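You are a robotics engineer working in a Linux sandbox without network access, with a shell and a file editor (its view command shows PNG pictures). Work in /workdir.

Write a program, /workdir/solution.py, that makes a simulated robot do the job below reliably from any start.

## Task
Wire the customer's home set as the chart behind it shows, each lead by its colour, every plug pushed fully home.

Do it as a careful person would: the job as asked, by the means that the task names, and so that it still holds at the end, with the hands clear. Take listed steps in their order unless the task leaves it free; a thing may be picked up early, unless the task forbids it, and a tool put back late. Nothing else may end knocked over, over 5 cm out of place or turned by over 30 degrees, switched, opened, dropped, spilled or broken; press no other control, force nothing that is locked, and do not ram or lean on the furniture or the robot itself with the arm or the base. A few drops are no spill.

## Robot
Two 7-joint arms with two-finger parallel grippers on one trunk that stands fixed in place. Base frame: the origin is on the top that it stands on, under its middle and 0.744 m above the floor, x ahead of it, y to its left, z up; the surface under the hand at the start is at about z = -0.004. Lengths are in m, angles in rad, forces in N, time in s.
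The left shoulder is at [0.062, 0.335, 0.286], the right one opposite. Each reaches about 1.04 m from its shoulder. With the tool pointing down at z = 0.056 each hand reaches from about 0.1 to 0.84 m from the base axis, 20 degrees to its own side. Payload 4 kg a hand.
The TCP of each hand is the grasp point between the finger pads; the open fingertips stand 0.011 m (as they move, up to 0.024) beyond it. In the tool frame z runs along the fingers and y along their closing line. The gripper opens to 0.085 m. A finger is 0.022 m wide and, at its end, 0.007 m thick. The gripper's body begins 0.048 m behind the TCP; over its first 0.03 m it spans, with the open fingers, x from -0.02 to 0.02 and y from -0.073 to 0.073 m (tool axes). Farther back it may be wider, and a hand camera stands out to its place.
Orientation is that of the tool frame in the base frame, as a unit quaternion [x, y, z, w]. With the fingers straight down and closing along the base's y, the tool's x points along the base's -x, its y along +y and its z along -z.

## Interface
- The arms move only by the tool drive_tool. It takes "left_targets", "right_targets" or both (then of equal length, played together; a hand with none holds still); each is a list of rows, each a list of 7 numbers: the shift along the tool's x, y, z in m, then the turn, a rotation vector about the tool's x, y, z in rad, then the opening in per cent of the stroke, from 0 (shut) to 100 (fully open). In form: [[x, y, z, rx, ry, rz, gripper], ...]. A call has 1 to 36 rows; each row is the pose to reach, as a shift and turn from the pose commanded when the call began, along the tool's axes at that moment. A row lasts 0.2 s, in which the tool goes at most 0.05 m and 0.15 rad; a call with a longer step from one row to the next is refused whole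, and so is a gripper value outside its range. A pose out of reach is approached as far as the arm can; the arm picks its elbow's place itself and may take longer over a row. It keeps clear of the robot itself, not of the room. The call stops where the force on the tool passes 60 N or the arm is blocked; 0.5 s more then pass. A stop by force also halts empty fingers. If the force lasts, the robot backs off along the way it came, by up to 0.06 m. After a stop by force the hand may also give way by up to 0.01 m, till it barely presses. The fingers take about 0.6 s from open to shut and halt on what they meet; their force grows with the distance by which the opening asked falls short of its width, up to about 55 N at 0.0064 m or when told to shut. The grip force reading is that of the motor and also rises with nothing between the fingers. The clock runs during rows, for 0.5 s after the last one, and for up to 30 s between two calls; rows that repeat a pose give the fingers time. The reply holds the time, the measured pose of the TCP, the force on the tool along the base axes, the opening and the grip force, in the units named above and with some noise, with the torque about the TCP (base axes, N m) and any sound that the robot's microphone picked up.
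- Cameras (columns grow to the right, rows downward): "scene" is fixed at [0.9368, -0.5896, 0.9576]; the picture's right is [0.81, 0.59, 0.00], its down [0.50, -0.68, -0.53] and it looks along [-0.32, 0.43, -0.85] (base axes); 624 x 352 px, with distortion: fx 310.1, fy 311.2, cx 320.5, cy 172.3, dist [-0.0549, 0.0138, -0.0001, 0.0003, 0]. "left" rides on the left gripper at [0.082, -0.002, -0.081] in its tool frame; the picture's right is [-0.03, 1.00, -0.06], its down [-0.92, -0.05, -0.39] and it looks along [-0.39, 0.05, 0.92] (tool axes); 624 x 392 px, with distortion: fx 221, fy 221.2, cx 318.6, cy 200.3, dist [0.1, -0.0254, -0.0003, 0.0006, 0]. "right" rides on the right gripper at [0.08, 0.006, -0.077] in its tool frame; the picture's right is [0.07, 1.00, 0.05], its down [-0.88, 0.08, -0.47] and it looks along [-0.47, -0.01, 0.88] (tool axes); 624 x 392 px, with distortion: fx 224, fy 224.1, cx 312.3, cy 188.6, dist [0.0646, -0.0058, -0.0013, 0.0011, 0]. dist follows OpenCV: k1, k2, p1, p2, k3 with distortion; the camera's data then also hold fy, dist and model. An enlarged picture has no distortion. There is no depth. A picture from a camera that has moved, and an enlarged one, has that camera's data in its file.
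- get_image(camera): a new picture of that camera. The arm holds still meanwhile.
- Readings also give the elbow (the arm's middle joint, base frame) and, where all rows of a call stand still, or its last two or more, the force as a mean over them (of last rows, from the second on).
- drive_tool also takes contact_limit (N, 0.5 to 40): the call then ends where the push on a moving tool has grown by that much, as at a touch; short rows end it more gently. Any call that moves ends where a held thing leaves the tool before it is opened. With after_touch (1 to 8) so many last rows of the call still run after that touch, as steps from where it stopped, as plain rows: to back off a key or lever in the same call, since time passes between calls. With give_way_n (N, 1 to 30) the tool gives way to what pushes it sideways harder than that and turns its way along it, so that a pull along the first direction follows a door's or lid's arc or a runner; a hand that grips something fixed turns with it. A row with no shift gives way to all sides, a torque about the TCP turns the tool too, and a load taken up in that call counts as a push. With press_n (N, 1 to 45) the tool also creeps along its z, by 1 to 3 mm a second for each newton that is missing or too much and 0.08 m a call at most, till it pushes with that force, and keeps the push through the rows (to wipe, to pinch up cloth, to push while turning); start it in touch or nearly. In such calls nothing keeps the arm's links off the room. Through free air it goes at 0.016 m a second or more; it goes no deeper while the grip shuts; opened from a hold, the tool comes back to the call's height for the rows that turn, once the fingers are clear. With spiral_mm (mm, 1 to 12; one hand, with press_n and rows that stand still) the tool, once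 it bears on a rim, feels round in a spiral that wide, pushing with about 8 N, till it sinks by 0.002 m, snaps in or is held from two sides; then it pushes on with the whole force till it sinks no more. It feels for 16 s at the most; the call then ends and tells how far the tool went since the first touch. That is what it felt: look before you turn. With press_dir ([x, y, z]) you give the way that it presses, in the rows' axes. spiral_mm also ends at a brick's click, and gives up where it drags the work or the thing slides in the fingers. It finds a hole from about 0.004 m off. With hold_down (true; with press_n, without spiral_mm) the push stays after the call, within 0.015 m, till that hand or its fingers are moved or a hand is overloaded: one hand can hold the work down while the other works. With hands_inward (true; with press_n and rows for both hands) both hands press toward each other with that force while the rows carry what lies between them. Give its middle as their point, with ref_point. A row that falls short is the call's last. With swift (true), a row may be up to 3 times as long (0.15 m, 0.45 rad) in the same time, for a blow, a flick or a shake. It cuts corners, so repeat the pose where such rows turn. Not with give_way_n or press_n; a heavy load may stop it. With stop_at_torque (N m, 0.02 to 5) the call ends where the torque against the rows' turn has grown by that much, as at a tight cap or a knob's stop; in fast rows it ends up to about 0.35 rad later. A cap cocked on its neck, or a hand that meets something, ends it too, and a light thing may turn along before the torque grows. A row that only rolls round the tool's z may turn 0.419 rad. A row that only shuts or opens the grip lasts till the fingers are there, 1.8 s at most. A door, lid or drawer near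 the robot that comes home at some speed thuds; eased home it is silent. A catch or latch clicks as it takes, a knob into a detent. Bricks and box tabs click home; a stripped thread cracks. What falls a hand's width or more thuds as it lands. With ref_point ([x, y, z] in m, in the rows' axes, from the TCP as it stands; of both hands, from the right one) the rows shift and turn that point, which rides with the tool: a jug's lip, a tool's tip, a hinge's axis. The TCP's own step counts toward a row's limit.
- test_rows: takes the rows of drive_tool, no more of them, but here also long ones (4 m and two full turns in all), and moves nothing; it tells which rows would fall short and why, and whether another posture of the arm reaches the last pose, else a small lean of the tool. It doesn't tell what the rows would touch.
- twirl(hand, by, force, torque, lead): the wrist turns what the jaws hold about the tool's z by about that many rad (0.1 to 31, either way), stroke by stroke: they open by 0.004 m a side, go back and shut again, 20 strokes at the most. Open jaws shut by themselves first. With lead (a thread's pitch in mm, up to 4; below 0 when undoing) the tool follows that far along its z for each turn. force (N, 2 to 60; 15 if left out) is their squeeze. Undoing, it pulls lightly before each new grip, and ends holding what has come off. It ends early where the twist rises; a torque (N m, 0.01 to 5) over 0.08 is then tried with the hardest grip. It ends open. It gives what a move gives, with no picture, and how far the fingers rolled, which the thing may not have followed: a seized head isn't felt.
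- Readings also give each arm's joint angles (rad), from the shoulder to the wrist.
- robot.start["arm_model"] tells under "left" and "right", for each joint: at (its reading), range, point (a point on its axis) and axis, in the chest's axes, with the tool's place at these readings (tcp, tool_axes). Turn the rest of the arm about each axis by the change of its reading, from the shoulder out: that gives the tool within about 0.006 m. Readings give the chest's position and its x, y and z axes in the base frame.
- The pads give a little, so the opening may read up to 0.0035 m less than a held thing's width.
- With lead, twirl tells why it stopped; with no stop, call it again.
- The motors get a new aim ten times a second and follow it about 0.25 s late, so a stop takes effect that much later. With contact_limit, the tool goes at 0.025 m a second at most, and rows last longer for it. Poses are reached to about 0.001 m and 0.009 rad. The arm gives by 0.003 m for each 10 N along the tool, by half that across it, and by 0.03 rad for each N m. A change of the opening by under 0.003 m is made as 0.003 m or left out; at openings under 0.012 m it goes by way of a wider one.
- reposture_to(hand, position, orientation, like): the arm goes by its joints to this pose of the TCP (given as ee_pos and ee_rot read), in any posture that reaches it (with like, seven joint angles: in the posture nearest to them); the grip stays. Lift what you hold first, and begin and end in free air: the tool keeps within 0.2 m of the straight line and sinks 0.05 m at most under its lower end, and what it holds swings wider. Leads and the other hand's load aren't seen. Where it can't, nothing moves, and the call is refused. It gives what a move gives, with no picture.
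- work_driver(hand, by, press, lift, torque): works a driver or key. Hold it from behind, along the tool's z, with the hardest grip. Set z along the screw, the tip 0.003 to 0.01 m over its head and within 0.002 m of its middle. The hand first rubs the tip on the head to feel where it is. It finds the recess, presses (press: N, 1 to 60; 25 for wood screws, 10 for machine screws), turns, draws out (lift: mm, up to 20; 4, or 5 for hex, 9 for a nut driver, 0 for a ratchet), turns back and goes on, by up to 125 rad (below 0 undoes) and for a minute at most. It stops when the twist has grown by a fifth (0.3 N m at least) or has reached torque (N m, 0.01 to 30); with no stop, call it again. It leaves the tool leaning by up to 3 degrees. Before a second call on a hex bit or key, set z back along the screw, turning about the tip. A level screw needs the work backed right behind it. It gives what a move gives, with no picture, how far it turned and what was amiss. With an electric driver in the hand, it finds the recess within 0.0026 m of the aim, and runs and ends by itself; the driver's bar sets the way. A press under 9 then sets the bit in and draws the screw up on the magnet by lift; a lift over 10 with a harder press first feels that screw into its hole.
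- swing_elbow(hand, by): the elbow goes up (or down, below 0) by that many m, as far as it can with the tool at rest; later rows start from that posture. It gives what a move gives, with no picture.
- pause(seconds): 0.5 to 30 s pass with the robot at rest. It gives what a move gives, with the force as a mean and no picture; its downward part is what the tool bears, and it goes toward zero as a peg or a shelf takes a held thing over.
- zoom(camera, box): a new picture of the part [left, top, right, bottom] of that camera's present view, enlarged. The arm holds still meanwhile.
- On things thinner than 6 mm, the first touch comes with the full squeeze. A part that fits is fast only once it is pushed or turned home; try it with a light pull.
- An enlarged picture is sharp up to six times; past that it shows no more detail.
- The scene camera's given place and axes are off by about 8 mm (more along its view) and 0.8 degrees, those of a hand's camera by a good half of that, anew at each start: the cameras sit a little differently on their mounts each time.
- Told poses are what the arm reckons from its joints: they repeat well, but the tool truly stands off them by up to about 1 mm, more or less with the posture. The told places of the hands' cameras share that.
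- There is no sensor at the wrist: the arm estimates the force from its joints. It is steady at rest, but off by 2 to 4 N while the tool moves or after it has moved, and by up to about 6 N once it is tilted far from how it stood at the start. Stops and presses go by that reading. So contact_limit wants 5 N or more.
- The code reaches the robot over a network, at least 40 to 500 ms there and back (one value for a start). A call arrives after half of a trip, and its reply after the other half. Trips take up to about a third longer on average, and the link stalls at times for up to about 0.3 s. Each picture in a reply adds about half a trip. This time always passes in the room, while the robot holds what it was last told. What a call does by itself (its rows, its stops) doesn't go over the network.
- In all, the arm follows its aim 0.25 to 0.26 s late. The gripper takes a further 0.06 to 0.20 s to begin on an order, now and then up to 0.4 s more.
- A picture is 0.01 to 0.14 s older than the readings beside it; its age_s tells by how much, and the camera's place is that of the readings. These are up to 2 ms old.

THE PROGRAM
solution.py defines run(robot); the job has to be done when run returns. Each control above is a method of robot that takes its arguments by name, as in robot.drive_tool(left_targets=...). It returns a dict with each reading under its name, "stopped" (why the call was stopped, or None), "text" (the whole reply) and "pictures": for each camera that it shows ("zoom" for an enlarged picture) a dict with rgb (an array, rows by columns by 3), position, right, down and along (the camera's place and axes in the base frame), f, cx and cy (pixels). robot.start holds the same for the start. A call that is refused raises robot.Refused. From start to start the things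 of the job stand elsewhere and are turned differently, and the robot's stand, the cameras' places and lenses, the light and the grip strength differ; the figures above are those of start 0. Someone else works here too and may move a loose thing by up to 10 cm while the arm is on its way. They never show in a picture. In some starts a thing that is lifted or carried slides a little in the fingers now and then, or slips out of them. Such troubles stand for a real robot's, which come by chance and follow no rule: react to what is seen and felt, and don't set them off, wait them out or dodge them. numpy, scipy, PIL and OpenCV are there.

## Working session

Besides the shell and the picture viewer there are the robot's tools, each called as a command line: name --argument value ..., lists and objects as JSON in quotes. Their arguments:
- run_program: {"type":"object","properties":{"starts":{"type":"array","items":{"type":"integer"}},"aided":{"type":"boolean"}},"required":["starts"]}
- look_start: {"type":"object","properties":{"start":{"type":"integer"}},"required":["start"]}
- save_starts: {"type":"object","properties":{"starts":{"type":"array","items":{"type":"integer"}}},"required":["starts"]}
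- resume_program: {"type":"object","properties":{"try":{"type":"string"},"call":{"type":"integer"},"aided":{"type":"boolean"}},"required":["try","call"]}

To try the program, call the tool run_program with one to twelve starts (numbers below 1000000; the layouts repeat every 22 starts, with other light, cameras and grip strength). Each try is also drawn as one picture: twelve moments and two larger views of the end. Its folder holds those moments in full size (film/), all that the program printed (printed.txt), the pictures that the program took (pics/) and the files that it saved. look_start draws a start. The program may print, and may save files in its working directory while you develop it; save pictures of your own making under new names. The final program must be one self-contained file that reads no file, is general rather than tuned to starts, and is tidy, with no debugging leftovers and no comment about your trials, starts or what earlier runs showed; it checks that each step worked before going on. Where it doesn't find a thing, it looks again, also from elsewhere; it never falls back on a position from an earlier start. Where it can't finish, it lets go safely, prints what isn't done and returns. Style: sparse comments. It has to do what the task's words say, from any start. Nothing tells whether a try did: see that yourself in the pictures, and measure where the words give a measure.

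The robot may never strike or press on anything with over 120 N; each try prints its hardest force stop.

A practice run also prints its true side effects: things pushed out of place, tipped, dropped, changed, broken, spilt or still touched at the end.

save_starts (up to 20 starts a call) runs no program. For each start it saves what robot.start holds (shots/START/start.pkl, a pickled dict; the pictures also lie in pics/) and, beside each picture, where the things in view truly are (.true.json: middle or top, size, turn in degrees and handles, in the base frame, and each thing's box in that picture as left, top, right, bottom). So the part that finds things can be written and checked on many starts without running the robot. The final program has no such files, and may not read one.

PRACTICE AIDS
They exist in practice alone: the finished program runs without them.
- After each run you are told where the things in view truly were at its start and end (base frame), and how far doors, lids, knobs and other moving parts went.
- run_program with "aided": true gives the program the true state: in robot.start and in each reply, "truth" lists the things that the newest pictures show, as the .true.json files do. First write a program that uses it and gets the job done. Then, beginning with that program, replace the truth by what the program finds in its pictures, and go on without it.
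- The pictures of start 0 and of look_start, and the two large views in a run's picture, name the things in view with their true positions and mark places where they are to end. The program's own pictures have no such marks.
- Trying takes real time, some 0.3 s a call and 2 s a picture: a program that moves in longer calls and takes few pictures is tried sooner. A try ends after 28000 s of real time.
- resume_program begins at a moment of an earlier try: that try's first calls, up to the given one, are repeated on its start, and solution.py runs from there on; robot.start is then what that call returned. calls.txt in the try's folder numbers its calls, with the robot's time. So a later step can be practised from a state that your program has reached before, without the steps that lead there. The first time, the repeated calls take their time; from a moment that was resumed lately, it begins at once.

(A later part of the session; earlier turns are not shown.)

```bash
cd /workdir && cat src/a_base.py src/b_view.py src/c_arm.py
```

```text
"""Wires the home set: reads the chart, finds the sockets, and plugs in each lead by its colour."""
import contextlib
import functools
import itertools
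from dataclasses import dataclass, replace

import cv2
import numpy as np
from scipy import ndimage
from scipy.optimize import least_squares, linear_sum_assignment
from scipy.sparse.csgraph import dijkstra
from scipy.spatial.transform import Rotation

UP = np.array([0.0, 0.0, 1.0])
COLOURS = ("black", "green", "blue", "red", "yellow", "white")


class Trouble(Exception):
    """A step did not work."""


class OutOfReach(Trouble):
    """An arm cannot get to a pose."""


# Geometry. A pose is [x, y, z, lean about x, lean about y, heading]; at zero the fingers point
# down and the hand's camera is on the far side.

def unit(v):
    return v / np.maximum(np.linalg.norm(v, axis=-1, keepdims=True), 1e-12)


def turn(vector):
    return Rotation.from_rotvec(vector).as_matrix()


def level(heading):
    return np.array([np.cos(heading), np.sin(heading), 0.0])


def wrap(angle):
    return (angle + np.pi) % (2 * np.pi) - np.pi


def axes_of(pose):
    return turn(pose[..., 3:] * (1 - UP)) @ turn(pose[..., 3:] * UP) @ np.diag([1.0, -1.0, -1.0])


def pose_of(point, axes):
    lean = unit(np.cross(axes[:, 2], UP)) * np.arccos(np.clip(-axes[2, 2], -1, 1))
    ahead = turn(lean).T @ axes[:, 0]
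    return np.r_[point, lean[:2], np.arctan2(ahead[1], ahead[0])]


def hand_pose(point, heading, tilt=0.0, towards=None):
    towards = heading if towards is None else towards
    return np.r_[point, tilt * np.sin(towards), -tilt * np.cos(towards), wrap(heading)]


def shifted(pose, shift):
    return pose + np.r_[shift, 0, 0, 0]


def steps(poses, pace=1.0):
    path = []
    for a, b in zip(poses, poses[1:]):
        size = max(np.linalg.norm((b - a)[:3]) / 0.035, np.linalg.norm((b - a)[3:]) / 0.12)
        path.extend(np.linspace(a, b, int(size / pace) + 2)[1:])
    return path


def grid(origin, row_axis, rows, column_axis, columns):
    return origin + rows[:, None, None] * row_axis + columns[None, :, None] * column_axis


def on_level(eye, point, z):
    """Where the ray from an eye through a point meets a level plane."""
    return eye + (point - eye) * (z - eye[2]) / (point - eye)[2]


def peak(values):
    """Index of the greatest value, refined by a parabola."""
    i = int(np.clip(np.argmax(values), 1, len(values) - 2))
    a, b, c = values[i - 1:i + 2]
    return i + np.clip((a - c) / min(2 * (a - 2 * b + c), -1e-9), -1, 1)


def finger_reach(opening):
    """How far the fingertips stand beyond the TCP; they swing on a parallel linkage."""
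    return np.sqrt(0.0575 ** 2 - (opening / 2 - 0.0057) ** 2) - 0.0332


def finger_parts(opening):
    """The corners of each finger's pad, the pad's backing and the linkage, in the tool's axes."""
    sections = [(11, [(0, 0), (7, 0), (7, -37.5), (0, -37.5)]),
                (7.5, [(7, -6), (14, -12), (20, -42), (7, -42)]),
                (14, [(1, -40), (8, -37), (31, -44), (48, -75), (1, -75)]),
                (20, [(0, -43), (5, -38), (14, -40), (16, -50), (0, -50)])]
    parts = [np.array([(x, y, z) for x in (-half, half) for y, z in outline]) / 1000
             + [0, opening / 2, finger_reach(opening)] for half, outline in sections]
    parts[3] = np.vstack([parts[3], [(x, y, -0.07) for x in (-0.02, 0.02) for y in (0.005, 0.03)]])
    return parts + [part * [1, -1, 1] for part in parts]


@functools.cache
def hand_points(opening):
    """Points along the edges of the fingers and of the hand with its camera."""
    palm = list(itertools.product((-0.04, 0.11), (-0.06, 0.06), (-0.07, -0.2)))
    return np.vstack([np.linspace(a, b, 13) for part in finger_parts(opening) + [palm]
                      for a, b in itertools.combinations(part, 2) if a[0] == b[0]])


# Cameras

class View:
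    """An undistorted picture with its camera."""

    def __init__(self, picture, mount, hand=None, opening=None):
        self.hand, self.opening = hand, opening
        self.rgb = np.ascontiguousarray(picture["rgb"], np.uint8)
        self.f = picture["f"]
        self.centre = np.array([picture["cx"], picture["cy"]]) - 0.5
        self.told_eye = np.array(picture["position"])
        self.told_axes = np.column_stack([picture[k] for k in ("right", "down", "along")])
        self.remount(mount)

    def remount(self, mount):
        self.eye = self.told_eye + self.told_axes @ mount[:3]
        self.axes = self.told_axes @ turn(mount[3:])
        self.cut_out = self.colours = None

    def project(self, points):
        local = (points - self.eye) @ self.axes
        return self.centre + self.f * local[..., :2] / np.maximum(local[..., 2:], 1e-3)

    def sights(self, pixels):
        flat = (np.asarray(pixels) - self.centre) / self.f
        return np.concatenate([flat, np.ones_like(flat[..., :1])], -1)

    def ground(self, z):
        """Where each pixel's ray meets a level plane."""
        height, width = self.rgb.shape[:2]
        rays = self.sights(np.dstack(np.meshgrid(np.arange(width), np.arange(height)))) @ self.axes.T
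        return self.eye + rays * (self.eye[2] - z) / np.maximum(-rays[..., 2:], 1e-3)

    def sample(self, points, image=None):
        """The picture at a 2-D array of points; NaN where they are out of view."""
        image = np.asarray(self.rgb if image is None else image, np.float32)
        pixels = np.float32(np.clip(self.project(points), -9, 9999))
        return cv2.remap(image, pixels, None, cv2.INTER_LINEAR, borderValue=(np.nan,) * 4)

    def hand_mask(self):
        """The pixels that the gripper's own fingers hide."""
        mask = np.zeros(self.rgb.shape[:2], np.uint8)
        for part in finger_parts(self.opening):
            corners = self.project(self.hand[:3] + part @ axes_of(self.hand).T)
            cv2.fillConvexPoly(mask, cv2.convexHull(np.int32(np.round(corners))), 1)
        return cv2.dilate(mask, np.ones((3, 3)), iterations=1 + int(self.f / 400)) > 0

    def unhidden(self):
        if self.cut_out is None:
            self.cut_out = np.float32(np.where(self.hand_mask()[..., None], np.nan, self.rgb))
        return self.cut_out


def match_features(views):
    sift, found, pairs = cv2.SIFT_create(contrastThreshold=0.015), {}, []
    for i, view in enumerate(views):
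        keys, codes = sift.detectAndCompute(cv2.cvtColor(view.rgb, cv2.COLOR_RGB2GRAY), None)
        small = np.array([key.size < 10 for key in keys])
        if small.sum() > 10:
            found[i] = view.sights(cv2.KeyPoint_convert(keys)[small] - 0.25), codes[small]
    for i, j in itertools.combinations(found, 2):
        if np.linalg.norm(views[i].eye - views[j].eye) < 0.03:
            continue
        for best, second in cv2.BFMatcher().knnMatch(found[i][1], found[j][1], k=2):
            a, b = found[i][0][best.queryIdx], found[j][0][best.trainIdx]
            if best.distance < 0.75 * second.distance and np.linalg.norm(a - b) > 0.02:
                pairs.append([i, j, *a, *b])
    return np.array(pairs).reshape(-1, 8)


def locate_pads(views):
    """Where the point between the open finger pads lies in the camera's axes."""
    view, tool = views[0], axes_of(views[0].hand)
    # In mm from the tip of a pad's inner face; the first three run round its light flank.
    edges = np.array([[[11, 7, -4], [11, 7, -36]], [[11, 6.5, -37.5], [11, 2, -37.5]],
                      [[11, 1.2, -36], [11, 1.2, -4]], [[-11, 0, -25], [-11, 0, -4]],
                      [[-7, 0, 0], [7, 0, 0]], [[10, 1.5, -1], [10, 6.5, -1]]]) / 1000
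    edges += [0, view.opening / 2, finger_reach(view.opening)]
    edges = view.hand[:3] + np.vstack([edges, edges[:, ::-1] * [1, -1, 1]]) @ tool.T
    normals = unit(view.project(edges[:, 1]) - view.project(edges[:, 0]))[:, ::-1] * [-1, 1]
    points = np.linspace(edges[:, 0], edges[:, 1], 12)
    grey = np.mean([np.log(v.rgb.mean(2) + 10) for v in views if v.f == view.f], 0)
    slope = np.dstack([ndimage.gaussian_filter(grey, 0.8, order) for order in ((0, 1), (1, 0))])
    shift = np.zeros(3)
    for step, across, along in ((0.0005, 7, 24), (0.0001, 4, 6)):
        trials = np.mgrid[-across:across + 1, -across:across + 1, -along:along + 1]
        trials = shift + step * trials.reshape(3, -1).T @ tool.T
        seen = view.sample(trials[:, None] + points.reshape(-1, 3), slope)
        rise = (np.nan_to_num(seen).reshape(-1, *points.shape[:2], 2).mean(1) * normals).sum(2)
        strength = np.where(np.arange(12) % 6 < 3, np.maximum(rise, 0), np.abs(rise))
        shift = trials[np.argmax(np.sqrt(strength + 0.01).sum(1))]
    return (view.hand[:3] + shift - view.eye) @ view.axes


def calibrate(views):
    """Finds how a camera truly sits on its hand. Returns that and the points it saw."""
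    pairs = match_features(views)
    told_eyes = np.array([view.told_eye for view in views])
    told_axes = np.array([view.told_axes for view in views])
    f = np.array([view.f for view in views])

    def cross_rays(mount, pairs):
        i, j = pairs[:, :2].astype(int).T
        eyes, axes = told_eyes + told_axes @ mount[:3], told_axes @ turn(mount[3:])
        a = np.einsum("nij,nj->ni", axes[i], pairs[:, 2:5])
        b = np.einsum("nij,nj->ni", axes[j], pairs[:, 5:8])
        base, normal = eyes[j] - eyes[i], np.cross(a, b)
        slope = np.c_[np.einsum("nji,nj->ni", axes[i], np.cross(b, base))[:, :2] / f[i, None],
                      np.einsum("nji,nj->ni", axes[j], np.cross(a, base))[:, :2] / f[j, None]]
        miss = (normal * base).sum(1) / np.linalg.norm(slope, axis=1)
        spread = (normal ** 2).sum(1) + 1e-12
        depth = (np.cross(base, b) * normal).sum(1) / spread
        return miss, depth, spread, eyes[i] + a * depth[:, None]

    def misfit(mount):
        views[0].remount(mount)
        tcp = (views[0].hand[:3] - views[0].eye) @ views[0].axes
        return np.r_[cross_rays(mount, pairs[good])[0] / 0.3, mount / 0.01,
                     np.repeat([(tcp - seen) / 0.0002 for seen in pads], 30)]

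    mount, pads = np.zeros(6), []
    for gate in (8, 4, 2, 1.2, 1):
        miss, depth, spread, points = cross_rays(mount, pairs)
        good = (np.abs(miss) < gate) & (depth > 0.14) & (depth < 3)
        if good.sum() < 40:
            raise Trouble("a hand camera shows too little to be calibrated")
        mount = least_squares(misfit, mount, loss="soft_l1", x_scale=0.01).x
        for view in views:
            view.remount(mount)
        if 1 < gate <= 2:
            pads = [locate_pads(views)]
    return mount, points[good & (spread > 0.015)]


# Arms

UPPER_ARM, FOREARM, HAND = 0.4207, 0.3144, 0.3095
JOINT_LOW = np.array([-3.05, -2.2, -3.05, 0.15, -3.05, 0.08, -3.08])
JOINT_HIGH = np.array([3.05, 2.2, 3.05, 2.55, 3.05, 2.1, 3.08])
JOINT_STIFFNESS = np.array([1200] * 4 + [280] * 3)
# Upper arm, forearm and wrist as bent tubes: share of the length, outward bend, radius.
LINK_SHAPES = [((0.5, 0.58, 0.68, 0.8, 1), (0, 0.012, 0.025, 0.028, 0.026), (0.046, 0.046, 0.046, 0.044, 0.046)),
               ((0, 0.4, 0.7, 1), (-0.026, -0.022, 0, 0), (0.045, 0.042, 0.038, 0.045)),
               ((0, 1), (0, 0), (0.06, 0.06))]
ARM_MARGIN = 0.003
OVERLAP = 0.12  # how far an arm works beyond the robot's middle


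class Arm:
    """One arm, with a model of its links to keep them off the partition it reaches over."""

    def __init__(self, robot, name, readings):
        self.robot, self.name, self.readings = robot, name, readings
        self.side = 1 if name == "left" else -1
        self.shoulder = np.array([0.06, 0.33 * self.side, 0.2855])
        self.signs = np.array([-self.side, 1, self.side, 1, self.side, 1, self.side])
        self.mount = np.zeros(6)
        self.opening = 0.085
        self.wall = None
        self.sockets = {}
        self.snapped = False

    def read(self, what):
        return np.array(self.readings[f"{self.name}_{what}"], float)

    @property
    def pose(self):
        return pose_of(self.read("ee_pos"), Rotation.from_quat(self.read("ee_rot")).as_matrix())

    @property
    def joints(self):
        return self.read("joint angles") * self.signs

    def serves(self, point, extra=0.0):
        return point[1] * self.side > -OVERLAP - extra

    def links(self, joints):
        offsets = {1: [0, 0.0117 * self.side, 0], 2: [0, -0.0127 * self.side, UPPER_ARM],
                   4: [0, 0, FOREARM], 6: [0, 0, HAND]}
        frame = np.tile(np.eye(3), (len(joints), 1, 1))
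        points, hinges = [np.tile(self.shoulder, (len(joints), 1))], []
        for k, axis in enumerate((2, 1, 2, 1, 2, 1, 2)):
            hinges.append(frame[:, :, axis])
            frame = frame @ turn(joints[:, k, None] * np.eye(3)[axis])
            points.append(points[-1] + frame @ np.array(offsets.get(k, [0.0, 0.0, 0.0])))
        return np.stack(points, 1), np.stack(hinges, 1), frame * [-1, -1, 1]

    def room(self, joints):
        """Gap between the links and the partition; a joint near its stop counts as a small gap."""
        points, hinges, _ = self.links(joints)
        outward = hinges[:, 3] * self.side
        ends = [(points[:, 2], points[:, 3] + 0.0127 * outward),
                (points[:, 3], points[:, 5]), (points[:, 5], points[:, 7])]
        gaps = [0.03 * np.minimum(joints - JOINT_LOW, JOINT_HIGH - joints).min(1)]
        for (a, b), (share, bend, radius) in zip(ends, LINK_SHAPES):
            bend, radius = (np.interp(np.linspace(0, 1, 32), share, v)[:, None] for v in (bend, radius))
            balls = np.linspace(a, b, 32) + bend[..., None] * outward
            gaps.append((self.wall.distance(balls) - radius).min(0) if self.wall else np.ones(len(joints)))
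        return np.min(gaps, 0)

    def follow(self, joints, poses):
        """Where the joints go on a short way to these poses, and the room that is left there."""
        goal = axes_of(poses)
        for _ in range(3):
            points, hinges, frame = self.links(joints)
            twist = Rotation.from_matrix(goal @ frame.swapaxes(1, 2)).as_rotvec()
            error = np.c_[poses[..., :3] - points[:, 7], twist]
            motion = np.concatenate([np.cross(hinges, points[:, 7:] - points[:, :7]), hinges], 2)
            gram = motion.swapaxes(1, 2) @ motion + 1e-5 * np.eye(6)
            joints = joints + (motion @ np.linalg.solve(gram, error[..., None]))[..., 0]
        return joints, np.where(np.abs(error).max(1) < 0.002, self.room(joints), -1.0)

    def postures(self, poses):
        """For each pose a fan of elbow-up postures, and their room."""
        swivel = np.tile(np.linspace(-1.05, 1.05, 15), len(poses))[:, None]
        poses = np.repeat(poses, 15, 0)
        goal = axes_of(poses)
        wrist = poses[:, :3] - HAND * goal[:, :, 2] - self.shoulder
        span, line = np.linalg.norm(wrist, axis=1, keepdims=True), unit(wrist)
        along = np.minimum((UPPER_ARM ** 2 - FOREARM ** 2 + span ** 2) / (2 * span), 0.42)
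        above = unit(UP - line * line[:, 2:])
        out = np.cos(swivel) * above + np.sin(swivel) * np.cross(line, above)
        elbow = along * line + np.sqrt(UPPER_ARM ** 2 - along ** 2) * out
        frame, joints = np.tile(np.eye(3), (len(poses), 1, 1)), []
        for link in (elbow, wrist - elbow, goal[:, :, 2]):
            x, y, z = np.einsum("nji,nj->in", frame, link)
            joints += [np.arctan2(y, x), np.arctan2(np.hypot(x, y), z)]
            frame = frame @ Rotation.from_euler("ZY", np.transpose(joints[-2:])).as_matrix()
        x, y, _ = np.einsum("nji,nj->in", frame, -goal[:, :, 0])
        joints, room = self.follow(np.transpose(joints + [np.arctan2(y, x)]), poses)
        return joints.reshape(-1, 15, 7), room.reshape(-1, 15)

    def slack(self, poses):
        """Room to spare at each pose in the best posture; positive where it can be reached."""
        return self.postures(np.array(poses))[1].max(1) - ARM_MARGIN - 0.001

    def spans(self, *poses):
        """Whether the hand can go through these poses in one posture."""
        joints, least = (v[0] for v in self.postures(poses[0][None]))
        for pose in steps(poses):
            joints, room = self.follow(joints, pose)
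            least = np.minimum(least, room)
        return least.max() > ARM_MARGIN + 0.001

    def give(self, force):
        """How far the hand yields to a force on it."""
        points, hinges, frame = (v[0] for v in self.links(self.joints[None]))
        motion = np.c_[np.cross(hinges, points[7] - points[:7]), hinges]
        bend = (motion[:, :3] @ force / JOINT_STIFFNESS) @ motion
        return shifted(bend, 0.0003 * frame[:, 2] * (frame[:, 2] @ force))

    def rows(self, path):
        here, axes = self.pose[:3], axes_of(self.pose)
        path = np.array(path)
        twist = Rotation.from_matrix(axes.T @ axes_of(path)).as_rotvec()
        opening = np.full(len(path), np.clip(self.opening / 0.085 * 100, 0, 100))
        return {f"{self.name}_targets": np.c_[(path[:, :3] - here) @ axes, twist, opening].tolist()}

    def drive(self, path, **options):
        """Plays a path; returns why it was stopped, if it was."""
        for first in range(0, len(path), 24):
            self.readings.update(self.robot.drive_tool(**self.rows(path[first:first + 24]), **options))
            self.snapped |= "snap" in self.readings["text"]
            if self.readings["stopped"]:
                break
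        return self.readings["stopped"]

    def move(self, *poses, pace=1.0, **options):
        return self.drive(steps([self.pose, *poses, poses[-1]], pace), **options)

    def grip(self, opening):
        self.opening = opening
        self.drive([self.pose] * 3)
        return float(self.read("grip_width"))

    def prepare(self, path, push=None):
        """Swings the elbow to suit a path; returns the room at each step as far as it then gets."""
        now = self.joints
        fan = np.vstack([now, self.postures(self.pose[None])[0][0]])
        swing = np.min([self.follow(joints, self.pose)[1] for joints in np.linspace(now, fan, 6)], 0)
        margin = np.clip(swing[0] - 0.0005, -0.01, ARM_MARGIN)
        joints, rooms = fan, np.zeros((len(path), len(fan)))
        for step, pose in enumerate(path):
            joints, rooms[step] = self.follow(joints, pose)
        clear = np.logical_and.accumulate(rooms > margin) & np.r_[True, swing[1:] > margin]
        worth = np.log(np.where(clear, rooms, 1).min(0).clip(0.001, 0.012)) - 0.1 * np.abs(fan - now).max(1)
        worth[0] += 0.3
        if push is not None:
            # The wrist's motors limit a push; it is strongest where two of them share the load.
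            points, hinges, _ = self.links(joints)
            worth -= 15 * np.abs(np.cross(hinges[:, 4:], points[:, 7:] - points[:, 4:7]) @ push).max(1)
        best = int(np.argmax(worth + 10 * clear.sum(0)))
        if best:
            self.swing_elbow(now, fan[best])
        return rooms[clear[:, best], best]

    def get_ready(self, *poses, push=None):
        """Takes a posture in which the hand can go through these poses without an elbow swing."""
        path = steps([self.pose, *poses])
        if len(self.prepare(path, push)) < len(path):
            raise OutOfReach(f"the {self.name} arm has no room there")

    def travel(self, *poses, pace=1.0, **options):
        """Goes through the poses, swinging the elbow wherever the room runs out."""
        path = steps([self.pose, *poses], pace)
        while path:
            rooms = self.prepare(path)
            count = len(rooms)
            if count == 0:
                raise OutOfReach(f"the {self.name} arm cannot get there over the partition")
            if count < len(path) and rooms.max() > 2 * ARM_MARGIN:
                count = np.flatnonzero(rooms > 2 * ARM_MARGIN)[-1] + 1
            leg, path = path[:count], path[count:]
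            if self.drive(leg + leg[-1:], **options):
                raise Trouble(f"the {self.name} arm was stopped: {self.readings['stopped']}")

    def swing_elbow(self, now, goal):
        """Changes posture in steps small enough for the hand to stay where it is."""
        pose = self.pose
        stray = np.linalg.norm(self.links((now + goal)[None] / 2)[0][0, 7] - pose[:3])
        for joints in np.linspace(now, goal, 2 + int(np.sqrt(stray / 0.003)))[1:]:
            self.reposture(pose, self.follow(joints[None], pose)[0][0])

    def reposture(self, pose, joints):
        self.readings.update(self.robot.reposture_to(
            hand=self.name, position=pose[:3].tolist(), like=(joints * self.signs).tolist(),
            orientation=Rotation.from_matrix(axes_of(pose)).as_quat().tolist()))

    def look(self, at=None, across=None):
        """A picture of the whole view, or of about `across` metres around a point."""
        first = self.robot.start["pictures"][self.name]
        height, width = first["rgb"].shape[:2]
        middle, size = np.zeros(2), width
        if at is not None:
            at = axes_of(self.pose).T @ (at - self.pose[:3])
            at = Rotation.from_quat(self.robot.start[f"{self.name}_ee_rot"]).apply(at)
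            at += self.robot.start[f"{self.name}_ee_pos"]
            lens = View(first, self.mount)
            flat = (lens.project(at) - lens.centre) / lens.f
            middle = lens.centre + lens.f * flat * (1 + first.get("dist", [0])[0] * flat @ flat)
            size = np.clip(across * lens.f / abs((at - lens.eye) @ lens.axes[:, 2]), 104, width)
        size = np.array([size, size * (height - 4) / width]).astype(int)
        corner = np.clip(middle - size / 2, 0, [width, height] - size).astype(int)
        reply = self.robot.zoom(camera=self.name, box=[*corner.tolist(), *(corner + size).tolist()])
        return View(reply["pictures"]["zoom"], self.mount, self.pose, self.read("grip_width"))


def move_both(arms, poses):
    for arm, pose in zip(arms, poses):
        pose[5] = arm.pose[5] + wrap(pose[5] - arm.pose[5])
    count = max(len(steps([arm.pose, pose])) for arm, pose in zip(arms, poses))
    rows = {}
    for arm, pose in zip(arms, poses):
        rows.update(arm.rows([*np.linspace(arm.pose, pose, count + 1)[1:], pose]))
    arms[0].readings.update(arms[0].robot.drive_tool(**rows))
    if arms[0].readings["stopped"]:
        raise Trouble(f"the arms were stopped: {arms[0].readings['stopped']}")
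```

```bash
cd /workdir && cat src/d_wall.py src/e_socket.py
```

```text
# The partition and its chart

WALL_CAP = 0.005


class Wall:
    """The partition, found from the points on its chart and the edges of its top."""

    def __init__(self, cloud, views):
        self.heading = 0.0
        for step, count in ((0.02, 20), (0.003, 8)):
            trials = self.heading + step * np.arange(-count, count + 1)
            sharpness = [sum((self.edges(view, heading)[1] ** 2).sum() for view in views)
                         for heading in trials]
            self.heading = trials[0] + step * peak(sharpness)
        self.normal, self.along = level(self.heading), level(self.heading + np.pi / 2)
        depth = cloud @ self.normal
        raised = (cloud[:, 2] > 0.1) & (cloud[:, 2] < 0.4) & (depth > 0.15) & (depth < 0.6)
        near = (np.abs(depth - np.arange(0.15, 0.6, 0.002)[:, None]) < 0.005) & raised
        chart = cloud[near[near.sum(1).argmax()]]
        if len(chart) < 12:
            raise Trouble("the partition with the chart was not found")
        depths = np.median(chart @ self.normal) + np.arange(-0.04, 0.006, 0.0005)
        heights = np.arange(0.36, 0.45, 0.0005)[:, None]
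        front, back = 0, 0
        for view in views:
            angles, edges = self.edges(view, self.heading)
            seen = np.arctan2(view.eye @ self.normal - depths, view.eye[2] - heights)
            front = front + np.interp(seen, angles, edges.mean(1))
            back = back + np.interp(seen, angles, np.abs(edges).max(1))
        row, column = np.unravel_index(np.argmax(front[:, 64:]), front[:, 64:].shape)
        row = min(row + round(WALL_CAP / 0.0005), len(heights) - 1)
        self.origin, self.top = depths[64 + column] * self.normal, heights[row, 0]
        self.thickness = depths[64 + column] - depths[np.argmax(back[row, :column + 36])]

    @staticmethod
    def edges(view, heading):
        """Strength of the level edges that run square to a heading, by their angle from plumb."""
        angles = np.arange(-0.2, 1.4, 0.003)
        rays = view.eye - np.sin(angles)[:, None] * level(heading) - np.cos(angles)[:, None] * UP
        fan = rays[:, None] + np.linspace(-1.2, 1.2, 120)[:, None] * level(heading + np.pi / 2)
        slope = ndimage.gaussian_filter1d(np.log(view.sample(fan) + 10), 1.2, 0, order=1)
        return angles, np.nan_to_num(np.clip(slope, -0.05, 0.05)).sum(1)

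    def point(self, out, along, z):
        return self.origin + out * self.normal + along * self.along + z * UP

    def out(self, points):
        return (points - self.origin) @ self.normal

    def distance(self, points):
        aside = np.maximum(np.abs(self.out(points) + self.thickness / 2) - self.thickness / 2, 0)
        return np.hypot(aside, np.maximum(points[..., 2] - self.top, 0))


HUES = {"red": 28, "yellow": 80, "green": 142, "blue": -110}


def read_chart(views, wall, sockets):
    """The colour of the wire that the chart, a scale drawing of the row, runs to each socket."""
    places = np.array([socket.centre @ wall.along for socket in sockets])
    middle, pixel = (places[0] + places[-1]) / 2, 0.001
    plane = grid(wall.point(0, middle, wall.top), UP, np.arange(-0.26, -0.1, 0.004),
                 wall.along, np.arange(-0.6, 0.6, pixel))
    total, count = 0, 0
    for view in views:
        if wall.out(view.eye) > 0.1:
            shown = np.log(view.sample(plane, view.unhidden()) + 10)
            ink = shown - np.nanmedian(np.vstack([shown[:, 300:900].reshape(-1, 3), np.ones(3)]), 0)
            weight = np.isfinite(ink) * (unit(view.eye - plane) @ wall.normal)[..., None] ** 8
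            total, count = total + weight * np.nan_to_num(ink), count + weight
    ink = ndimage.uniform_filter(total / (count + 1e-9), (6, 5, 1))
    light, hue, strength = tint(ink - ndimage.median_filter(ink, (1, 45, 1)))
    match = {colour: over(strength, 0.15, 0.3) * np.exp(4 * np.cos(np.radians(hue - HUES[colour])) - 4)
             for colour in HUES} | {"black": over(-light, 0.2, 0.4), "white": over(light, 0, 0.2)}
    match = np.dstack([match[colour] for colour in COLOURS])
    trials = np.mgrid[0.55:1.05:0.004, -0.1:0.1:0.002].reshape(2, -1, 1)
    columns = ((0.6 + trials[1] + trials[0] * (places - middle)) / pixel).astype(int)
    fits = np.array([[KINDS[colour].socket == socket.shape for colour in COLOURS] for socket in sockets])
    worth = np.array([(row[columns] * fits).max(2).sum(1) for row in match])
    row, trial = np.unravel_index(worth.argmax(), worth.shape)
    table = match[row, columns[trial]] * fits
    colours = [COLOURS[k] for k in table.argmax(1)]
    if sorted(colours) != sorted(2 * COLOURS) or table.max(1).min() < 0.3:
        raise Trouble("the chart could not be read")
    return colours


# Sockets

SOCKET_HEIGHT, DEVICE_HEIGHT = 0.033, 0.058
AERIAL_SETBACK, AERIAL_HEIGHT = 0.065, 0.19
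COUNTER = 0.19  # room between the first socket and the counter beside the table
SOCKET_SIZES = {"square": (0.013, 0.0093), "round": (0.0057, 0.0057), "flat": (0.015, 0.005)}


@dataclass(eq=False)
class Socket:
    shape: str
    centre: np.ndarray
    colour: str = ""
    filled: bool = False
    home: bool = False
    gap: float = 0.0
    pushes: int = 0


def socket_blobs(view, middle, heading):
    """Dark blobs of a socket's shape on the upright plane through a point: (shape, place)."""
    pixel = 0.00025
    plane = grid(middle, UP, np.arange(-0.03, 0.03, pixel),
                 level(heading + np.pi / 2), np.arange(-0.1, 0.1, pixel))
    grey = np.nan_to_num(view.sample(plane, view.unhidden()).mean(2))
    hits = []
    for threshold in range(12, 240, 4):
        count, labels, stats, centres = cv2.connectedComponentsWithStats(np.uint8(grey < threshold))
        for i in np.flatnonzero((stats[:, 4] > 300) & (stats[:, 4] < 3000)):
            size = np.sqrt(12 * np.var(np.nonzero(labels == i), axis=1))[::-1]
            for shape, wanted in SOCKET_SIZES.items():
                if np.abs(size * pixel - wanted).max() < 0.0012 and stats[i, 4] > 0.95 * size.prod():
                    hits.append((shape, centres[i]))
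    blobs = []
    while hits:
        same = [np.linalg.norm(centre - hits[0][1]) < 12 for _, centre in hits]
        column, row = pixel * np.median([centre for _, centre in itertools.compress(hits, same)], 0)
        if sum(same) >= 2:
            blobs.append((hits[0][0], plane[0, 0] + row * UP + column * level(heading + np.pi / 2)))
        hits = list(itertools.compress(hits, np.logical_not(same)))
    return blobs


def locate_sockets(sightings, bench):
    """Crosses the rays to the blobs; keeps what stands at a socket's height, in the row's order."""
    rays = []
    for view, shape, place in sightings:
        ray = unit(place - view.eye)
        place = on_level(view.eye, place, bench.table + SOCKET_HEIGHT)
        rays.append((view.eye, shape, place, np.eye(3) - np.outer(ray, ray)))
    crossings = []
    while rays:
        same = [r[1] == rays[0][1] and np.linalg.norm(r[2] - rays[0][2]) < 0.008 for r in rays]
        eyes, shapes, _, across = zip(*itertools.compress(rays, same))
        rays = list(itertools.compress(rays, np.logical_not(same)))
        if np.linalg.eigvalsh(sum(across))[0] > 0.01:
            centre = np.linalg.solve(sum(across), sum(m @ eye for m, eye in zip(across, eyes)))
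            if abs(centre[2] - bench.table - SOCKET_HEIGHT) < 0.008:
                crossings.append((shapes[0], centre, np.mean(eyes, 0)))
    heights = [centre[2] for _, centre, _ in crossings]
    sockets = [Socket(shape, on_level(eye, centre, np.median(heights))) for shape, centre, eye in crossings]
    fronts = [socket.centre @ bench.normal for socket in sockets]
    sockets = [socket for socket, front in zip(sockets, fronts) if abs(front - np.median(fronts)) < 0.004]
    return sorted(sockets, key=lambda socket: socket.centre @ bench.along)


class Bench:
    """The table in front of the row of devices."""

    def __init__(self, wall, cloud):
        self.heading, self.normal, self.along = wall.heading, wall.normal, wall.along
        cloud = cloud[(wall.out(cloud) > 0.05) & (wall.out(cloud) < 0.55)]
        self.table = np.median(cloud[np.abs(cloud[:, 2]) < 0.04, 2]) - 0.008
        tops = cloud[(wall.out(cloud) < 0.45) & (np.abs(cloud[:, 2] - self.table - 0.053) < 0.012)]
        if len(tops) < 20:
            raise Trouble("the devices were not found")
        first, last = np.percentile(tops @ wall.along, [1, 99]) + [0.04, 0]
        self.origin = wall.point(np.percentile(wall.out(tops), 90) + 0.005, first, 0)
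        self.length, self.sockets, self.sizes = last - first, [], []

    def align(self, sockets):
        out, along, _ = self.local(np.array([socket.centre for socket in sockets]))
        self.origin = self.point(np.median(out), along[0], -self.table)
        self.length, self.sockets = along[-1] - along[0], sockets
        self.rescale(1.0)

    def rescale(self, size):
        """Takes in a measured size of the set, on which the sockets' height over the table depends."""
        self.sizes.append(size)
        self.table = self.sockets[0].centre[2] - SOCKET_HEIGHT * np.median(self.sizes)

    def point(self, out, along, height=0.0):
        return self.origin + out * self.normal + along * self.along + (self.table + height) * UP

    def local(self, points):
        """Distance from the devices' fronts, from the first socket along the row, and height."""
        offset = points - self.origin
        return offset @ self.normal, offset @ self.along, points[..., 2] - self.table

    def holds(self, points):
        out, along, _ = self.local(points)
        return (out > 0) & (out < 0.29) & (along > -0.2) & (along < self.length + 0.22 - out / 5)

    def clears(self, poses, opening=0.03):
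        """Whether the hand stays off the devices and the counter in these poses."""
        poses = np.array(poses)
        hand = hand_points(round(opening, 3)) @ axes_of(poses).swapaxes(1, 2)
        out, along, height = self.local(poses[:, None, :3] + hand)
        inside = (out < 0.002) & (height < DEVICE_HEIGHT) | (out < -AERIAL_SETBACK) & (height < AERIAL_HEIGHT)
        return ~(inside | (along < -COUNTER)).any(1)

    def seated(self, socket):
        return Plug(socket.colour, np.r_[socket.centre, self.heading, 0, 0, 1])

    def lying(self, colour, middle, heading):
        length, _, height = KINDS[colour].body
        return Plug(colour, np.r_[(middle - level(heading) * length / 2)[:2], self.table + height / 2, heading, 0, 0, 1])

    def plugged(self):
        return [self.seated(socket) for socket in self.sockets if socket.filled]
```

```bash
cd /workdir && cat src/f_plug.py src/g_grasp.py
```

```text
# Plugs. A plug's origin is the middle of its body's front; its x runs back towards the cable.

@dataclass(frozen=True)
class Kind:
    socket: str
    body: tuple
    nose: tuple
    boot: float = 0.009

    @functools.cache
    def parts(self):
        """Point clouds whose hulls are the body, the boot and the nose."""
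        ring = np.array([(0, np.cos(a), np.sin(a)) for a in (np.arange(16) + 0.5) * np.pi / 8])

        def section(x, width, height, rounding):
            if self.socket == "round":
                width, rounding = height, height / 2
            return [x, 0, 0] + ring * rounding + np.sign(ring) * ([0, width / 2, height / 2] - np.r_[rounding])

        (length, width, height), (reach, *nose) = self.body, self.nose
        cut = 0.0003 if self.socket == "round" else 0.0008
        body = [section(x, width - less, height - less, 0.0012)
                for x, less in ((0, 2 * cut), (cut, 0), (length - cut, 0), (length, 2 * cut))]
        boot = [section(length + x, d, d, d / 2) for x, d in ((0, 0.0088), (self.boot, 0.0057))]
        tip = [section(x, nose[0], nose[1] - less, 0.0002)
               for x, less in ((0, 0), (0.002 - reach, 0), (-reach, 0.003))]
        return np.vstack(body), np.vstack(boot), np.vstack(tip)


NETWORK = Kind("square", (0.027, 0.0146, 0.0128), (0.0115, 0.0115, 0.008))
KINDS = {"black": Kind("round", (0.027, 0.0115, 0.0115), (0.009, 0.005, 0.005)),
         "white": Kind("flat", (0.027, 0.0202, 0.0116), (0.009, 0.0135, 0.005)),
         "green": NETWORK, "blue": NETWORK, "red": NETWORK, "yellow": NETWORK}


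@dataclass(eq=False)
class Plug:
    colour: str
    state: np.ndarray  # x, y, z, heading, pitch, roll, scale
    score: float = 0.0

    @property
    def kind(self):
        return KINDS[self.colour]

    @property
    def heading(self):
        return wrap(self.state[3])

    @property
    def axes(self):
        return Rotation.from_euler("ZYX", self.state[3:6]).as_matrix()

    @property
    def middle(self):
        return self.place([self.kind.body[0] / 2, 0, 0])

    @property
    def tail(self):
        return self.place([self.kind.body[0] + self.kind.boot, 0, 0])

    @property
    def lowest(self):
        return self.place(np.vstack(self.kind.parts()))[:, 2].min()

    def place(self, points):
        return self.state[:3] + self.state[6] * np.asarray(points) @ self.axes.T

    def flipped(self):
        return Plug(self.colour, np.r_[self.place([self.kind.body[0], 0, 0]), self.heading + np.pi, 0, 0, 1])

    def settle(self, table, eye):
        """Lays a plug that was seen all but on the table right on it."""
        self.state[4:6] *= np.abs(self.state[4:6]) > (0.06, 0.1 + (self.kind.socket == "round"))
        if self.lowest - table < 0.0025:
            ray = self.middle - eye
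            self.state[:3] -= ray * (self.lowest - table) / ray[2]

    def mask(self, view, grow=0.0):
        mask = np.zeros(view.rgb.shape[:2], np.uint8)
        for part in self.kind.parts():
            outline = cv2.convexHull(np.int32(np.round(view.project(self.place(part)))))
            cv2.fillConvexPoly(mask, outline, 1)
        pixels = int(grow * view.f / np.linalg.norm(self.middle - view.eye))
        return cv2.dilate(mask, cv2.getStructuringElement(cv2.MORPH_ELLIPSE, (2 * pixels + 1,) * 2)) > 0


def over(values, limit, softness):
    return np.clip((values - limit) / softness + 0.5, 0, 1)


def tint(difference):
    """Lightness, hue in degrees and strength of a difference of log colours."""
    red, green, blue = np.moveaxis(difference, -1, 0)
    a, b = (red - green) / np.sqrt(2), (red + green - 2 * blue) / np.sqrt(6)
    return (red + green + blue) / 3, np.degrees(np.arctan2(b, a)), np.hypot(a, b)


def colour_maps(view, bench):
    """For each lead's colour, how much each pixel shows it, judged against the table nearby."""
    if view.colours is None:
        height, width = view.rgb.shape[:2]
        ground, hidden = view.ground(bench.table), view.hand_mask()
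        depth = (ground - view.eye) @ view.axes[:, 2]
        bare = bench.holds(ground) & ~hidden
        bare = bare if bare.sum() > 500 else ~hidden
        table = np.where(bare[..., None], view.rgb, np.median(view.rgb[bare], 0)).astype(np.uint8)
        shrink = min(31 * np.median(depth) / (0.08 * view.f), 1.0)
        table = cv2.resize(table, None, fx=shrink, fy=shrink, interpolation=cv2.INTER_NEAREST)
        table = cv2.medianBlur(cv2.copyMakeBorder(table, *[15] * 4, cv2.BORDER_REFLECT), 31)
        table = cv2.resize(np.float32(table[15:-15, 15:-15]), (width, height))
        smooth = cv2.GaussianBlur(np.float32(view.rgb), (0, 0), 0.7)
        light, hue, strength = tint(np.log((smooth + 10) / (table + 10)))
        vivid, warm = strength + 0.25 * np.minimum(light, 0), strength * np.cos(np.radians(hue - 35))

        def band(low, high, least):
            return over(hue, low, 6) * over(high, hue, 6) * over(vivid, least, least / 2)

        maps = {"red": band(-10, 59, 0.34), "green": band(89, 175, 0.13), "blue": band(-150, -80, 0.14),
                "yellow": band(55, 89, 0.1 + 0.3 * np.abs(np.clip(light, -0.3, 0.6)))}
        plain = np.clip(1 - sum(maps.values()), 0, 1)
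        maps["black"] = plain * over(2 * warm - light, 0.75, 0.3) * over(-light, 0.25, 0.2)
        maps["white"] = plain * over(warm + 0.4 * light, 0.085, 0.06) * over(light, -0.2, 0.2)
        view.colours = {colour: np.float32(np.where(hidden, np.nan, maps[colour])) for colour in COLOURS}
    return view.colours


def plug_template(kind, heading, pixel):
    offsets = pixel * np.mgrid[-24:25, -24:25]
    x = offsets[0] * np.cos(heading) + offsets[1] * np.sin(heading)
    y = np.abs(offsets[1] * np.cos(heading) - offsets[0] * np.sin(heading))
    end, side = kind.body[0] / 2, kind.body[1] / 2
    zones = [(0.8, -end, end, -1, side), (0.2, end, end + 0.016, -1, 0.002),
             (-0.3, end + 0.002, end + 0.014, 0.005, side + 0.004),
             (-0.3, -end - 0.02, -end - 0.001, -1, 0.004), (-0.25, -end, end, side + 0.002, side + 0.007)]
    template = 0
    for weight, x0, x1, y0, y1 in zones:
        zone = over(x, x0, pixel) * over(x1, x, pixel) * over(y, y0, pixel) * over(y1, y, pixel)
        template = template + weight * zone / zone.sum()
    return np.float32(template)


def find_plugs(view, bench, colour):
    """The loose plugs of a colour that a picture shows, best first."""
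    kind, pixel = KINDS[colour], 0.0015
    shown = colour_maps(view, bench)[colour].copy()
    for plug in bench.plugged():
        shown[plug.mask(view, 0.003)] = 0
    plan = grid(bench.point(0, bench.local(view.eye)[1], 0.006), bench.normal,
                np.arange(-0.015, 0.31, pixel), bench.along, np.arange(-0.3, 0.3, pixel))
    shown = np.nan_to_num(view.sample(plan, shown)) * (bench.local(plan)[0] > -0.003)
    if shown.sum() < 80:
        return []
    headings = np.radians(np.arange(-180, 180, 10))
    scores = np.array([cv2.filter2D(shown, -1, plug_template(kind, heading, pixel),
                                    borderType=cv2.BORDER_CONSTANT) for heading in headings])
    scores *= bench.holds(plan)
    peaks = np.argwhere((scores == ndimage.maximum_filter(scores, (7, 5, 5), mode="wrap")) & (scores > 0.45))
    guesses = []
    for k, row, column in sorted(peaks, key=lambda at: -scores[tuple(at)])[:8]:
        guess = bench.lying(colour, plan[row, column], bench.heading + headings[k])
        guesses.append(fit_plug(guess, [view], bench, LYING))
    return distinct(guesses)


def distinct(plugs):
    kept = []
    for plug in sorted(plugs, key=lambda plug: -plug.score):
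        if plug.score > LEAST_SCORE and all(np.linalg.norm(plug.middle - other.middle) > 0.0105
                                            for other in kept):
            kept.append(plug)
    return kept


def outline(plug, view):
    """Points on a plug's outline in its own axes, their normals in the picture, and their part."""
    parts = plug.kind.parts()
    pixels = [np.float32(view.project(plug.place(part))) for part in parts]
    rims = [cv2.convexHull(p, returnPoints=False)[:, 0] for p in pixels]
    from_behind = (view.eye - plug.state[:3]) @ plug.axes[:, 0] > -0.01
    spacing = max(0.0009 * view.f / np.linalg.norm(plug.middle - view.eye), 1.0)
    found = []
    for number, covers in enumerate(([1] if from_behind else [1, 2], [0], [0])):
        loop = np.r_[rims[number], rims[number][0]]
        sides = np.diff(pixels[number][loop], axis=0)
        run = np.r_[0, np.cumsum(np.linalg.norm(sides, axis=1))]
        at = np.arange(0, run[-1], spacing)
        points = np.transpose([np.interp(at, run, c) for c in parts[number][loop].T])
        normals = unit(sides)[np.searchsorted(run, at, "right") - 1, ::-1] * [1, -1]
        seen = np.ones(len(at), bool)
        for other in covers:
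            rim = pixels[other][rims[other]]
            outward = unit(np.roll(rim, -1, 0) - rim)[:, ::-1] * [1, -1]
            beyond = view.project(plug.place(points)) @ outward.T - (rim * outward).sum(1)
            seen &= beyond.max(1) > spacing
        found.append((points[seen], normals[seen], np.full(seen.sum(), number)))
    return [np.concatenate(column) for column in zip(*found)]


def edge_evidence(plug, view, bench, offsets):
    """How much the picture looks like the plug's edge at these offsets from its outline."""
    points, normals, part = outline(plug, view)
    pixels = view.project(plug.place(points))
    per_metre = view.f / ((plug.middle - view.eye) @ view.axes[:, 2])
    lines = np.float32(pixels[:, None] + normals[:, None] * offsets[:, None] * per_metre)
    shown, rgb = (cv2.remap(image, lines, None, cv2.INTER_LINEAR, borderValue=(np.nan,) * 4)
                  for image in (colour_maps(view, bench)[plug.colour], view.unhidden()))

    def step(values, blur):
        sigma = max(blur, 0.8 / per_metre) / (offsets[1] - offsets[0])
        slope = ndimage.gaussian_filter1d(values, sigma, 1, order=1, mode="nearest", truncate=2.5)
        return np.nan_to_num(2.5 * sigma * slope)

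    contrast = np.linalg.norm(step(np.sqrt(rgb / 255), 0.00015), axis=2)
    contrast /= contrast + 0.06
    falls = np.clip(-step(shown, 0.0004), -0.3, 1)
    evidence = np.where(part[:, None] < 2, contrast * (0.6 + falls), 0.8 * contrast)
    nudged = [view.project(Plug(plug.colour, plug.state + d).place(points)) for d in 1e-5 * np.eye(7)]
    motion = ((nudged - pixels) * normals).sum(2).T / (1e-5 * per_metre)
    seen = np.isfinite(shown[:, len(offsets) // 2])
    return evidence[seen], motion[seen]


LYING = (0.01, 0.01, 0.0002, 0.3, 0.01, 0.01, 0.02)
ANYHOW = (0.01, 0.01, 0.002, 0.3, 0.08, 0.15, 0.03)
GUIDED = (0.004, 0.002, 0.0002, 0.03, 0.01, 0.01, 0.005)
LEAST_SCORE = 0.4


def fit_plug(plug, views, bench, leeway, reach=0.004):
    """Moves a plug's model onto its outline in the pictures, and scores the match."""
    start, plug = plug.state, Plug(plug.colour, plug.state.copy())
    stiffness = np.diag(1 / np.square(leeway))
    for spread in np.geomspace(reach / 2, 0.00025, 6):
        offsets = np.arange(-1, 1.01, 0.04) * (0.001 + 2 * spread)
        evidence, motion = map(np.vstack, zip(*(edge_evidence(plug, v, bench, offsets) for v in views)))
        if len(evidence) < 10:
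            return plug
        change = np.zeros(7)
        for _ in range(6):
            near = np.exp(-0.5 * ((offsets - (motion @ change)[:, None]) / spread) ** 2)
            votes = evidence ** 4 * near / (near.sum(1, keepdims=True) + 1e-9)
            total = votes.sum(1) + 1e-12
            weights = total / (total + 0.02) / (0.0006 + spread) ** 2
            pull = motion.T @ (weights * (votes @ offsets) / total) + stiffness @ (start - plug.state)
            change = np.linalg.solve(motion.T * weights @ motion + stiffness, pull)
        plug.state += change
    length, width, _ = plug.kind.body
    inside = plug.place(grid(0, np.eye(3)[0], np.linspace(0.1, 0.9, 12) * length,
                             np.eye(3)[1], np.linspace(-0.38, 0.38, 6) * width))
    filled = np.array([view.sample(inside, colour_maps(view, bench)[plug.colour]) for view in views])
    plug.score = (evidence * near).max(1).mean() * np.nansum(filled) / max(np.isfinite(filled).sum(), 36)
    return plug


# Grasps

CABLE = 0.004
WIDEST_TURN = 2.1


def trace_cable(points, start):
    """Thins the points seen of a cable; gives each its heading and its distance along the cable from start."""
    flat = points[:, :2] @ [1, 1j]
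    near = np.abs(np.unique(np.round(flat / 0.007))[:, None] * 0.007 - flat) < 0.009
    weights = near / near.sum(1, keepdims=True)
    offsets = flat - (weights @ flat)[:, None]
    moment = (weights * offsets ** 2).sum(1)
    slim = np.abs(moment) > np.maximum(0.65 * (weights * np.abs(offsets) ** 2).sum(1), 0.003 ** 2)
    nodes = np.r_[start[:2] @ [1, 1j], weights @ flat]
    gaps = np.abs(nodes[:, None] - nodes)
    distances = dijkstra(gaps + 8 * np.maximum(gaps - 0.014, 0), indices=0)[1:]
    return list(zip((weights @ points)[slim], np.angle(moment[slim]) / 2, distances[slim]))


class Floor:
    """A map of where each lead lies on the table."""

    PIXEL = 0.0015

    def __init__(self, bench, views):
        self.bench = bench
        self.plan = grid(bench.point(0, -0.2, CABLE / 2), bench.normal, np.arange(0, 0.3, self.PIXEL),
                         bench.along, np.arange(0, bench.length + 0.4, self.PIXEL))
        seen = np.array([view.sample(self.plan, colour_maps(view, bench)[colour])
                         for view in views for colour in COLOURS]).reshape(len(views), -1, *self.plan.shape[:2])
        apart = np.array([np.linalg.norm(self.plan - view.eye, axis=2) for view in views])[:, None] + np.isnan(seen)
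        nearest = np.take_along_axis(seen, apart.argmin(0)[None], 0)[0]
        self.shown = dict(zip(COLOURS, (nearest > 0.5) & bench.holds(self.plan)))

    def cable(self, plug):
        return trace_cable(self.plan[self.shown[plug.colour]], plug.tail)

    def crowding(self, plugs):
        """The share of the fingers' room around each of these like plugs that other leads take."""
        taken = sum(self.shown[colour] for colour in COLOURS if colour != plugs[0].colour)
        room = grid(0, np.eye(3)[0], np.linspace(-0.01, 0.042, 20), np.eye(3)[1], np.linspace(-0.024, 0.024, 19))
        out, along, _ = self.bench.local(np.array([plug.place(room) for plug in plugs]))
        cells = np.array([out, along + 0.2]) / self.PIXEL
        return ndimage.map_coordinates(taken, cells, order=0, cval=1).mean((1, 2))


class Relief:
    """How high the leads lie around a spot on a plug's cable, the plug itself left out."""

    PIXEL = 0.0005

    def __init__(self, bench, spot, plug, views, others):
        span = np.arange(-0.09, 0.09, self.PIXEL)
        plan = grid(np.r_[spot[:2], bench.table], np.eye(3)[1], span, np.eye(3)[0], span)
        self.corner, self.table = plan[0, 0, :2], bench.table
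        levels, unknown, seen = np.arange(CABLE / 2, 0.036, CABLE), 63, []
        for view in views:
            maps = colour_maps(view, bench)
            code = np.uint8(sum(~(maps[colour] < 0.5) << bit for bit, colour in enumerate(COLOURS)))
            code[bench.local(view.ground(bench.table))[0] < 0.003] = 0
            code[plug.mask(view, 0.001)] = unknown
            seen.append([cv2.remap(code, np.float32(view.project(plan + z * UP)), None,
                                   cv2.INTER_NEAREST, borderValue=unknown) for z in levels])
        agreed = np.bitwise_and.reduce(seen) * ((np.array(seen) != unknown).sum(0) > 1)
        support = ndimage.gaussian_filter(np.float32(agreed > 0), (0, 8, 8))
        agreed *= support >= ndimage.maximum_filter1d(support, 7, 0)
        tops = np.float32(levels + CABLE / 2)[:, None, None]
        self.heights = ndimage.grey_opening((tops * (agreed > 0)).max(0), 3)
        own = (tops * (agreed >> COLOURS.index(plug.colour) & 1)).max(0)[::2, ::2]
        self.cable = trace_cable((plan[::2, ::2] + (own[..., None] - CABLE / 2) * UP)[own > 0], spot)
        for other in others:
            for part in map(other.place, other.kind.parts()):
                hull = cv2.convexHull(np.int32(np.round((part[:, :2] - self.corner) / self.PIXEL)))
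                cover = cv2.fillConvexPoly(np.zeros_like(self.heights), hull, part[:, 2].max() - bench.table)
                self.heights = np.maximum(self.heights, cover)
        self.padded = ndimage.grey_dilation(self.heights, 5)

    def at(self, layer, points):
        cells = np.round((points[..., :2] - self.corner) / self.PIXEL).astype(int).clip(0, len(layer) - 1)
        return layer[cells[..., 1], cells[..., 0]]


@dataclass
class Grasp:
    pose: np.ndarray
    plug: Plug
    width: float
    opening: float
    square: bool  # square on the body's rear, as plugging in needs it
    cost: float = 0.0

    @property
    def tip(self):
        return self.pose[:3] + finger_reach(self.width) * axes_of(self.pose)[:, 2]

    def hand_for(self, goal):
        swing = goal.axes @ self.plug.axes.T
        point = goal.state[:3] + swing @ (self.pose[:3] - self.plug.state[:3])
        return pose_of(point, swing @ axes_of(self.pose))

    def plug_at(self, pose):
        swing = axes_of(pose) @ axes_of(self.pose).T
        point = pose[:3] + swing @ (self.plug.state[:3] - self.pose[:3])
        angles = Rotation.from_matrix(swing @ self.plug.axes).as_euler("ZYX")
        return Plug(self.plug.colour, np.r_[point, angles, self.plug.state[6]])


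def plug_sites(plug):
    """Where the fingers could close: point, heading, the two lines they would press on, square, cost."""
    length, width, height = plug.kind.body
    shoulder = 0 if plug.kind.socket == "round" else height / 2 - 0.0025
    flanks = plug.place(grid(shoulder * UP, np.eye(3)[1], width * np.array([-0.5, 0.5]),
                             np.eye(3)[0], np.arange(0.001, length, 0.002)))
    for behind, cost in ((0.018, 0), (0.021, 0.03), (0.015, 0.05), (0.024, 0.2), (0.028, 0.4),
                         (0.011, 0.1), (0.004, 0.2), (-0.004, 0.5), (0.032, 0.6)):
        for askew in (0, -0.3, 0.3, -0.6, 0.6, -0.9, 0.9):
            yield (plug.place([behind, 0, 0]), plug.heading + askew, flanks,
                   not askew and 0.014 < behind < 0.03, cost + abs(askew))


def cable_sites(relief, spot):
    for point, heading, distance in relief.cable:
        if 0.004 < distance < 0.06 and point[2] < spot[2] + 0.009:
            flanks = grid(point + 0.0015 * UP, level(heading + np.pi / 2), CABLE * np.array([-0.5, 0.5]),
                          level(heading), np.arange(-0.012, 0.012, 0.0005))
            for askew in (0, -0.5, 0.5):
                yield point, heading + askew, flanks, False, 0.5 + 5 * distance + abs(askew)


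def fingertips(gap):
    """Points on the underside of the open fingers, from the middle between their tips."""
    ys = np.r_[np.linspace(-0.0015, 0.007, 7), 0.01, 0.014, 0.017] + gap / 2
    zs = np.r_[np.zeros(7), -0.008, -0.012, -0.027]
    return np.array([(x, side * y, z) for x in np.linspace(-0.011, 0.011, 13)
                     for y, z in zip(ys, zs) for side in (-1, 1)])


def possible_grasps(plug, sites, relief, whim):
    """Grasps from above, each as deep as what lies around allows."""
    pitch, roll = np.reshape(np.meshgrid((-0.2, -0.1, 0, 0.08, 0.15, 0.21, 0.26, 0.35, 0.45, 0.55, 0.68),
                                         (0, -0.13, 0.13, -0.27, 0.27)), (2, -1))
    solid = plug.place(np.vstack([np.linspace(part, part[::-1] * [1, 0, 0] + part * [0, 1, 1], 8).reshape(-1, 3)
                                  for part in plug.kind.parts()]))
    for point, heading, flanks, square, cost in sites:
        if abs(wrap(heading)) > WIDEST_TURN:
            heading, square = heading + np.pi, False
        tools = Rotation.from_euler("ZXY", np.c_[0 * roll + heading, roll, -pitch]).as_matrix() * [1, -1, -1]
        width = np.linalg.norm(flanks[0, 0] - flanks[1, 0]) / plug.state[6]
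        near = (np.vstack([solid, *flanks]) - point) @ turn(heading * UP)
        half = np.abs(near[np.abs(near[:, 0]) < 0.0125, 1]).max(initial=width / 2)
        cost += whim()
        for play, risk in ((0.003, 0), (0.0016, 0.15)):
            tips = fingertips(2 * (half + play)) @ tools.swapaxes(1, 2)
            drop = np.minimum(point[2] + tips[..., 2].min(1) - relief.table - 0.0004, 0.0055)
            ends = point - (drop / tools[:, 2, 2])[:, None] * tools[:, :, 2]
            tips += ends[:, None]
            lift, safe_lift = (np.maximum(relief.at(layer, tips) + relief.table - tips[..., 2], 0).max(1)
                               for layer in (relief.heights, relief.padded))
            lift = np.where(safe_lift < 0.005, safe_lift, lift)
            ends[:, 2] += lift
            on_pad = (flanks - ends[:, None, None]) @ tools[:, None]
            between = np.abs(on_pad[..., 0]) < 0.0105
            bite = np.sort(-on_pad[..., 2] * between)[..., -3].min(1)
            depth, covered = drop - lift, between[:, 0].sum(1)
            costs = cost + risk + 30 * lift + 0.6 * np.minimum((safe_lift - lift) / 0.006, 1)
            costs += np.clip(1 - bite / 0.004, 0, 1) + 1.5 * np.abs(roll) + 0.6 * np.abs(pitch - 0.06)
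            points = ends - finger_reach(width) * tools[:, :, 2]
            for i in np.flatnonzero(bite > 0.001):
                firm = square and not roll[i] and abs(pitch[i]) < 0.4 and depth[i] > (0.002 if covered[i] > 5 else 0.004)
                yield Grasp(pose_of(points[i], tools[i]), plug, width, 2 * (half + play), firm, costs[i])
```

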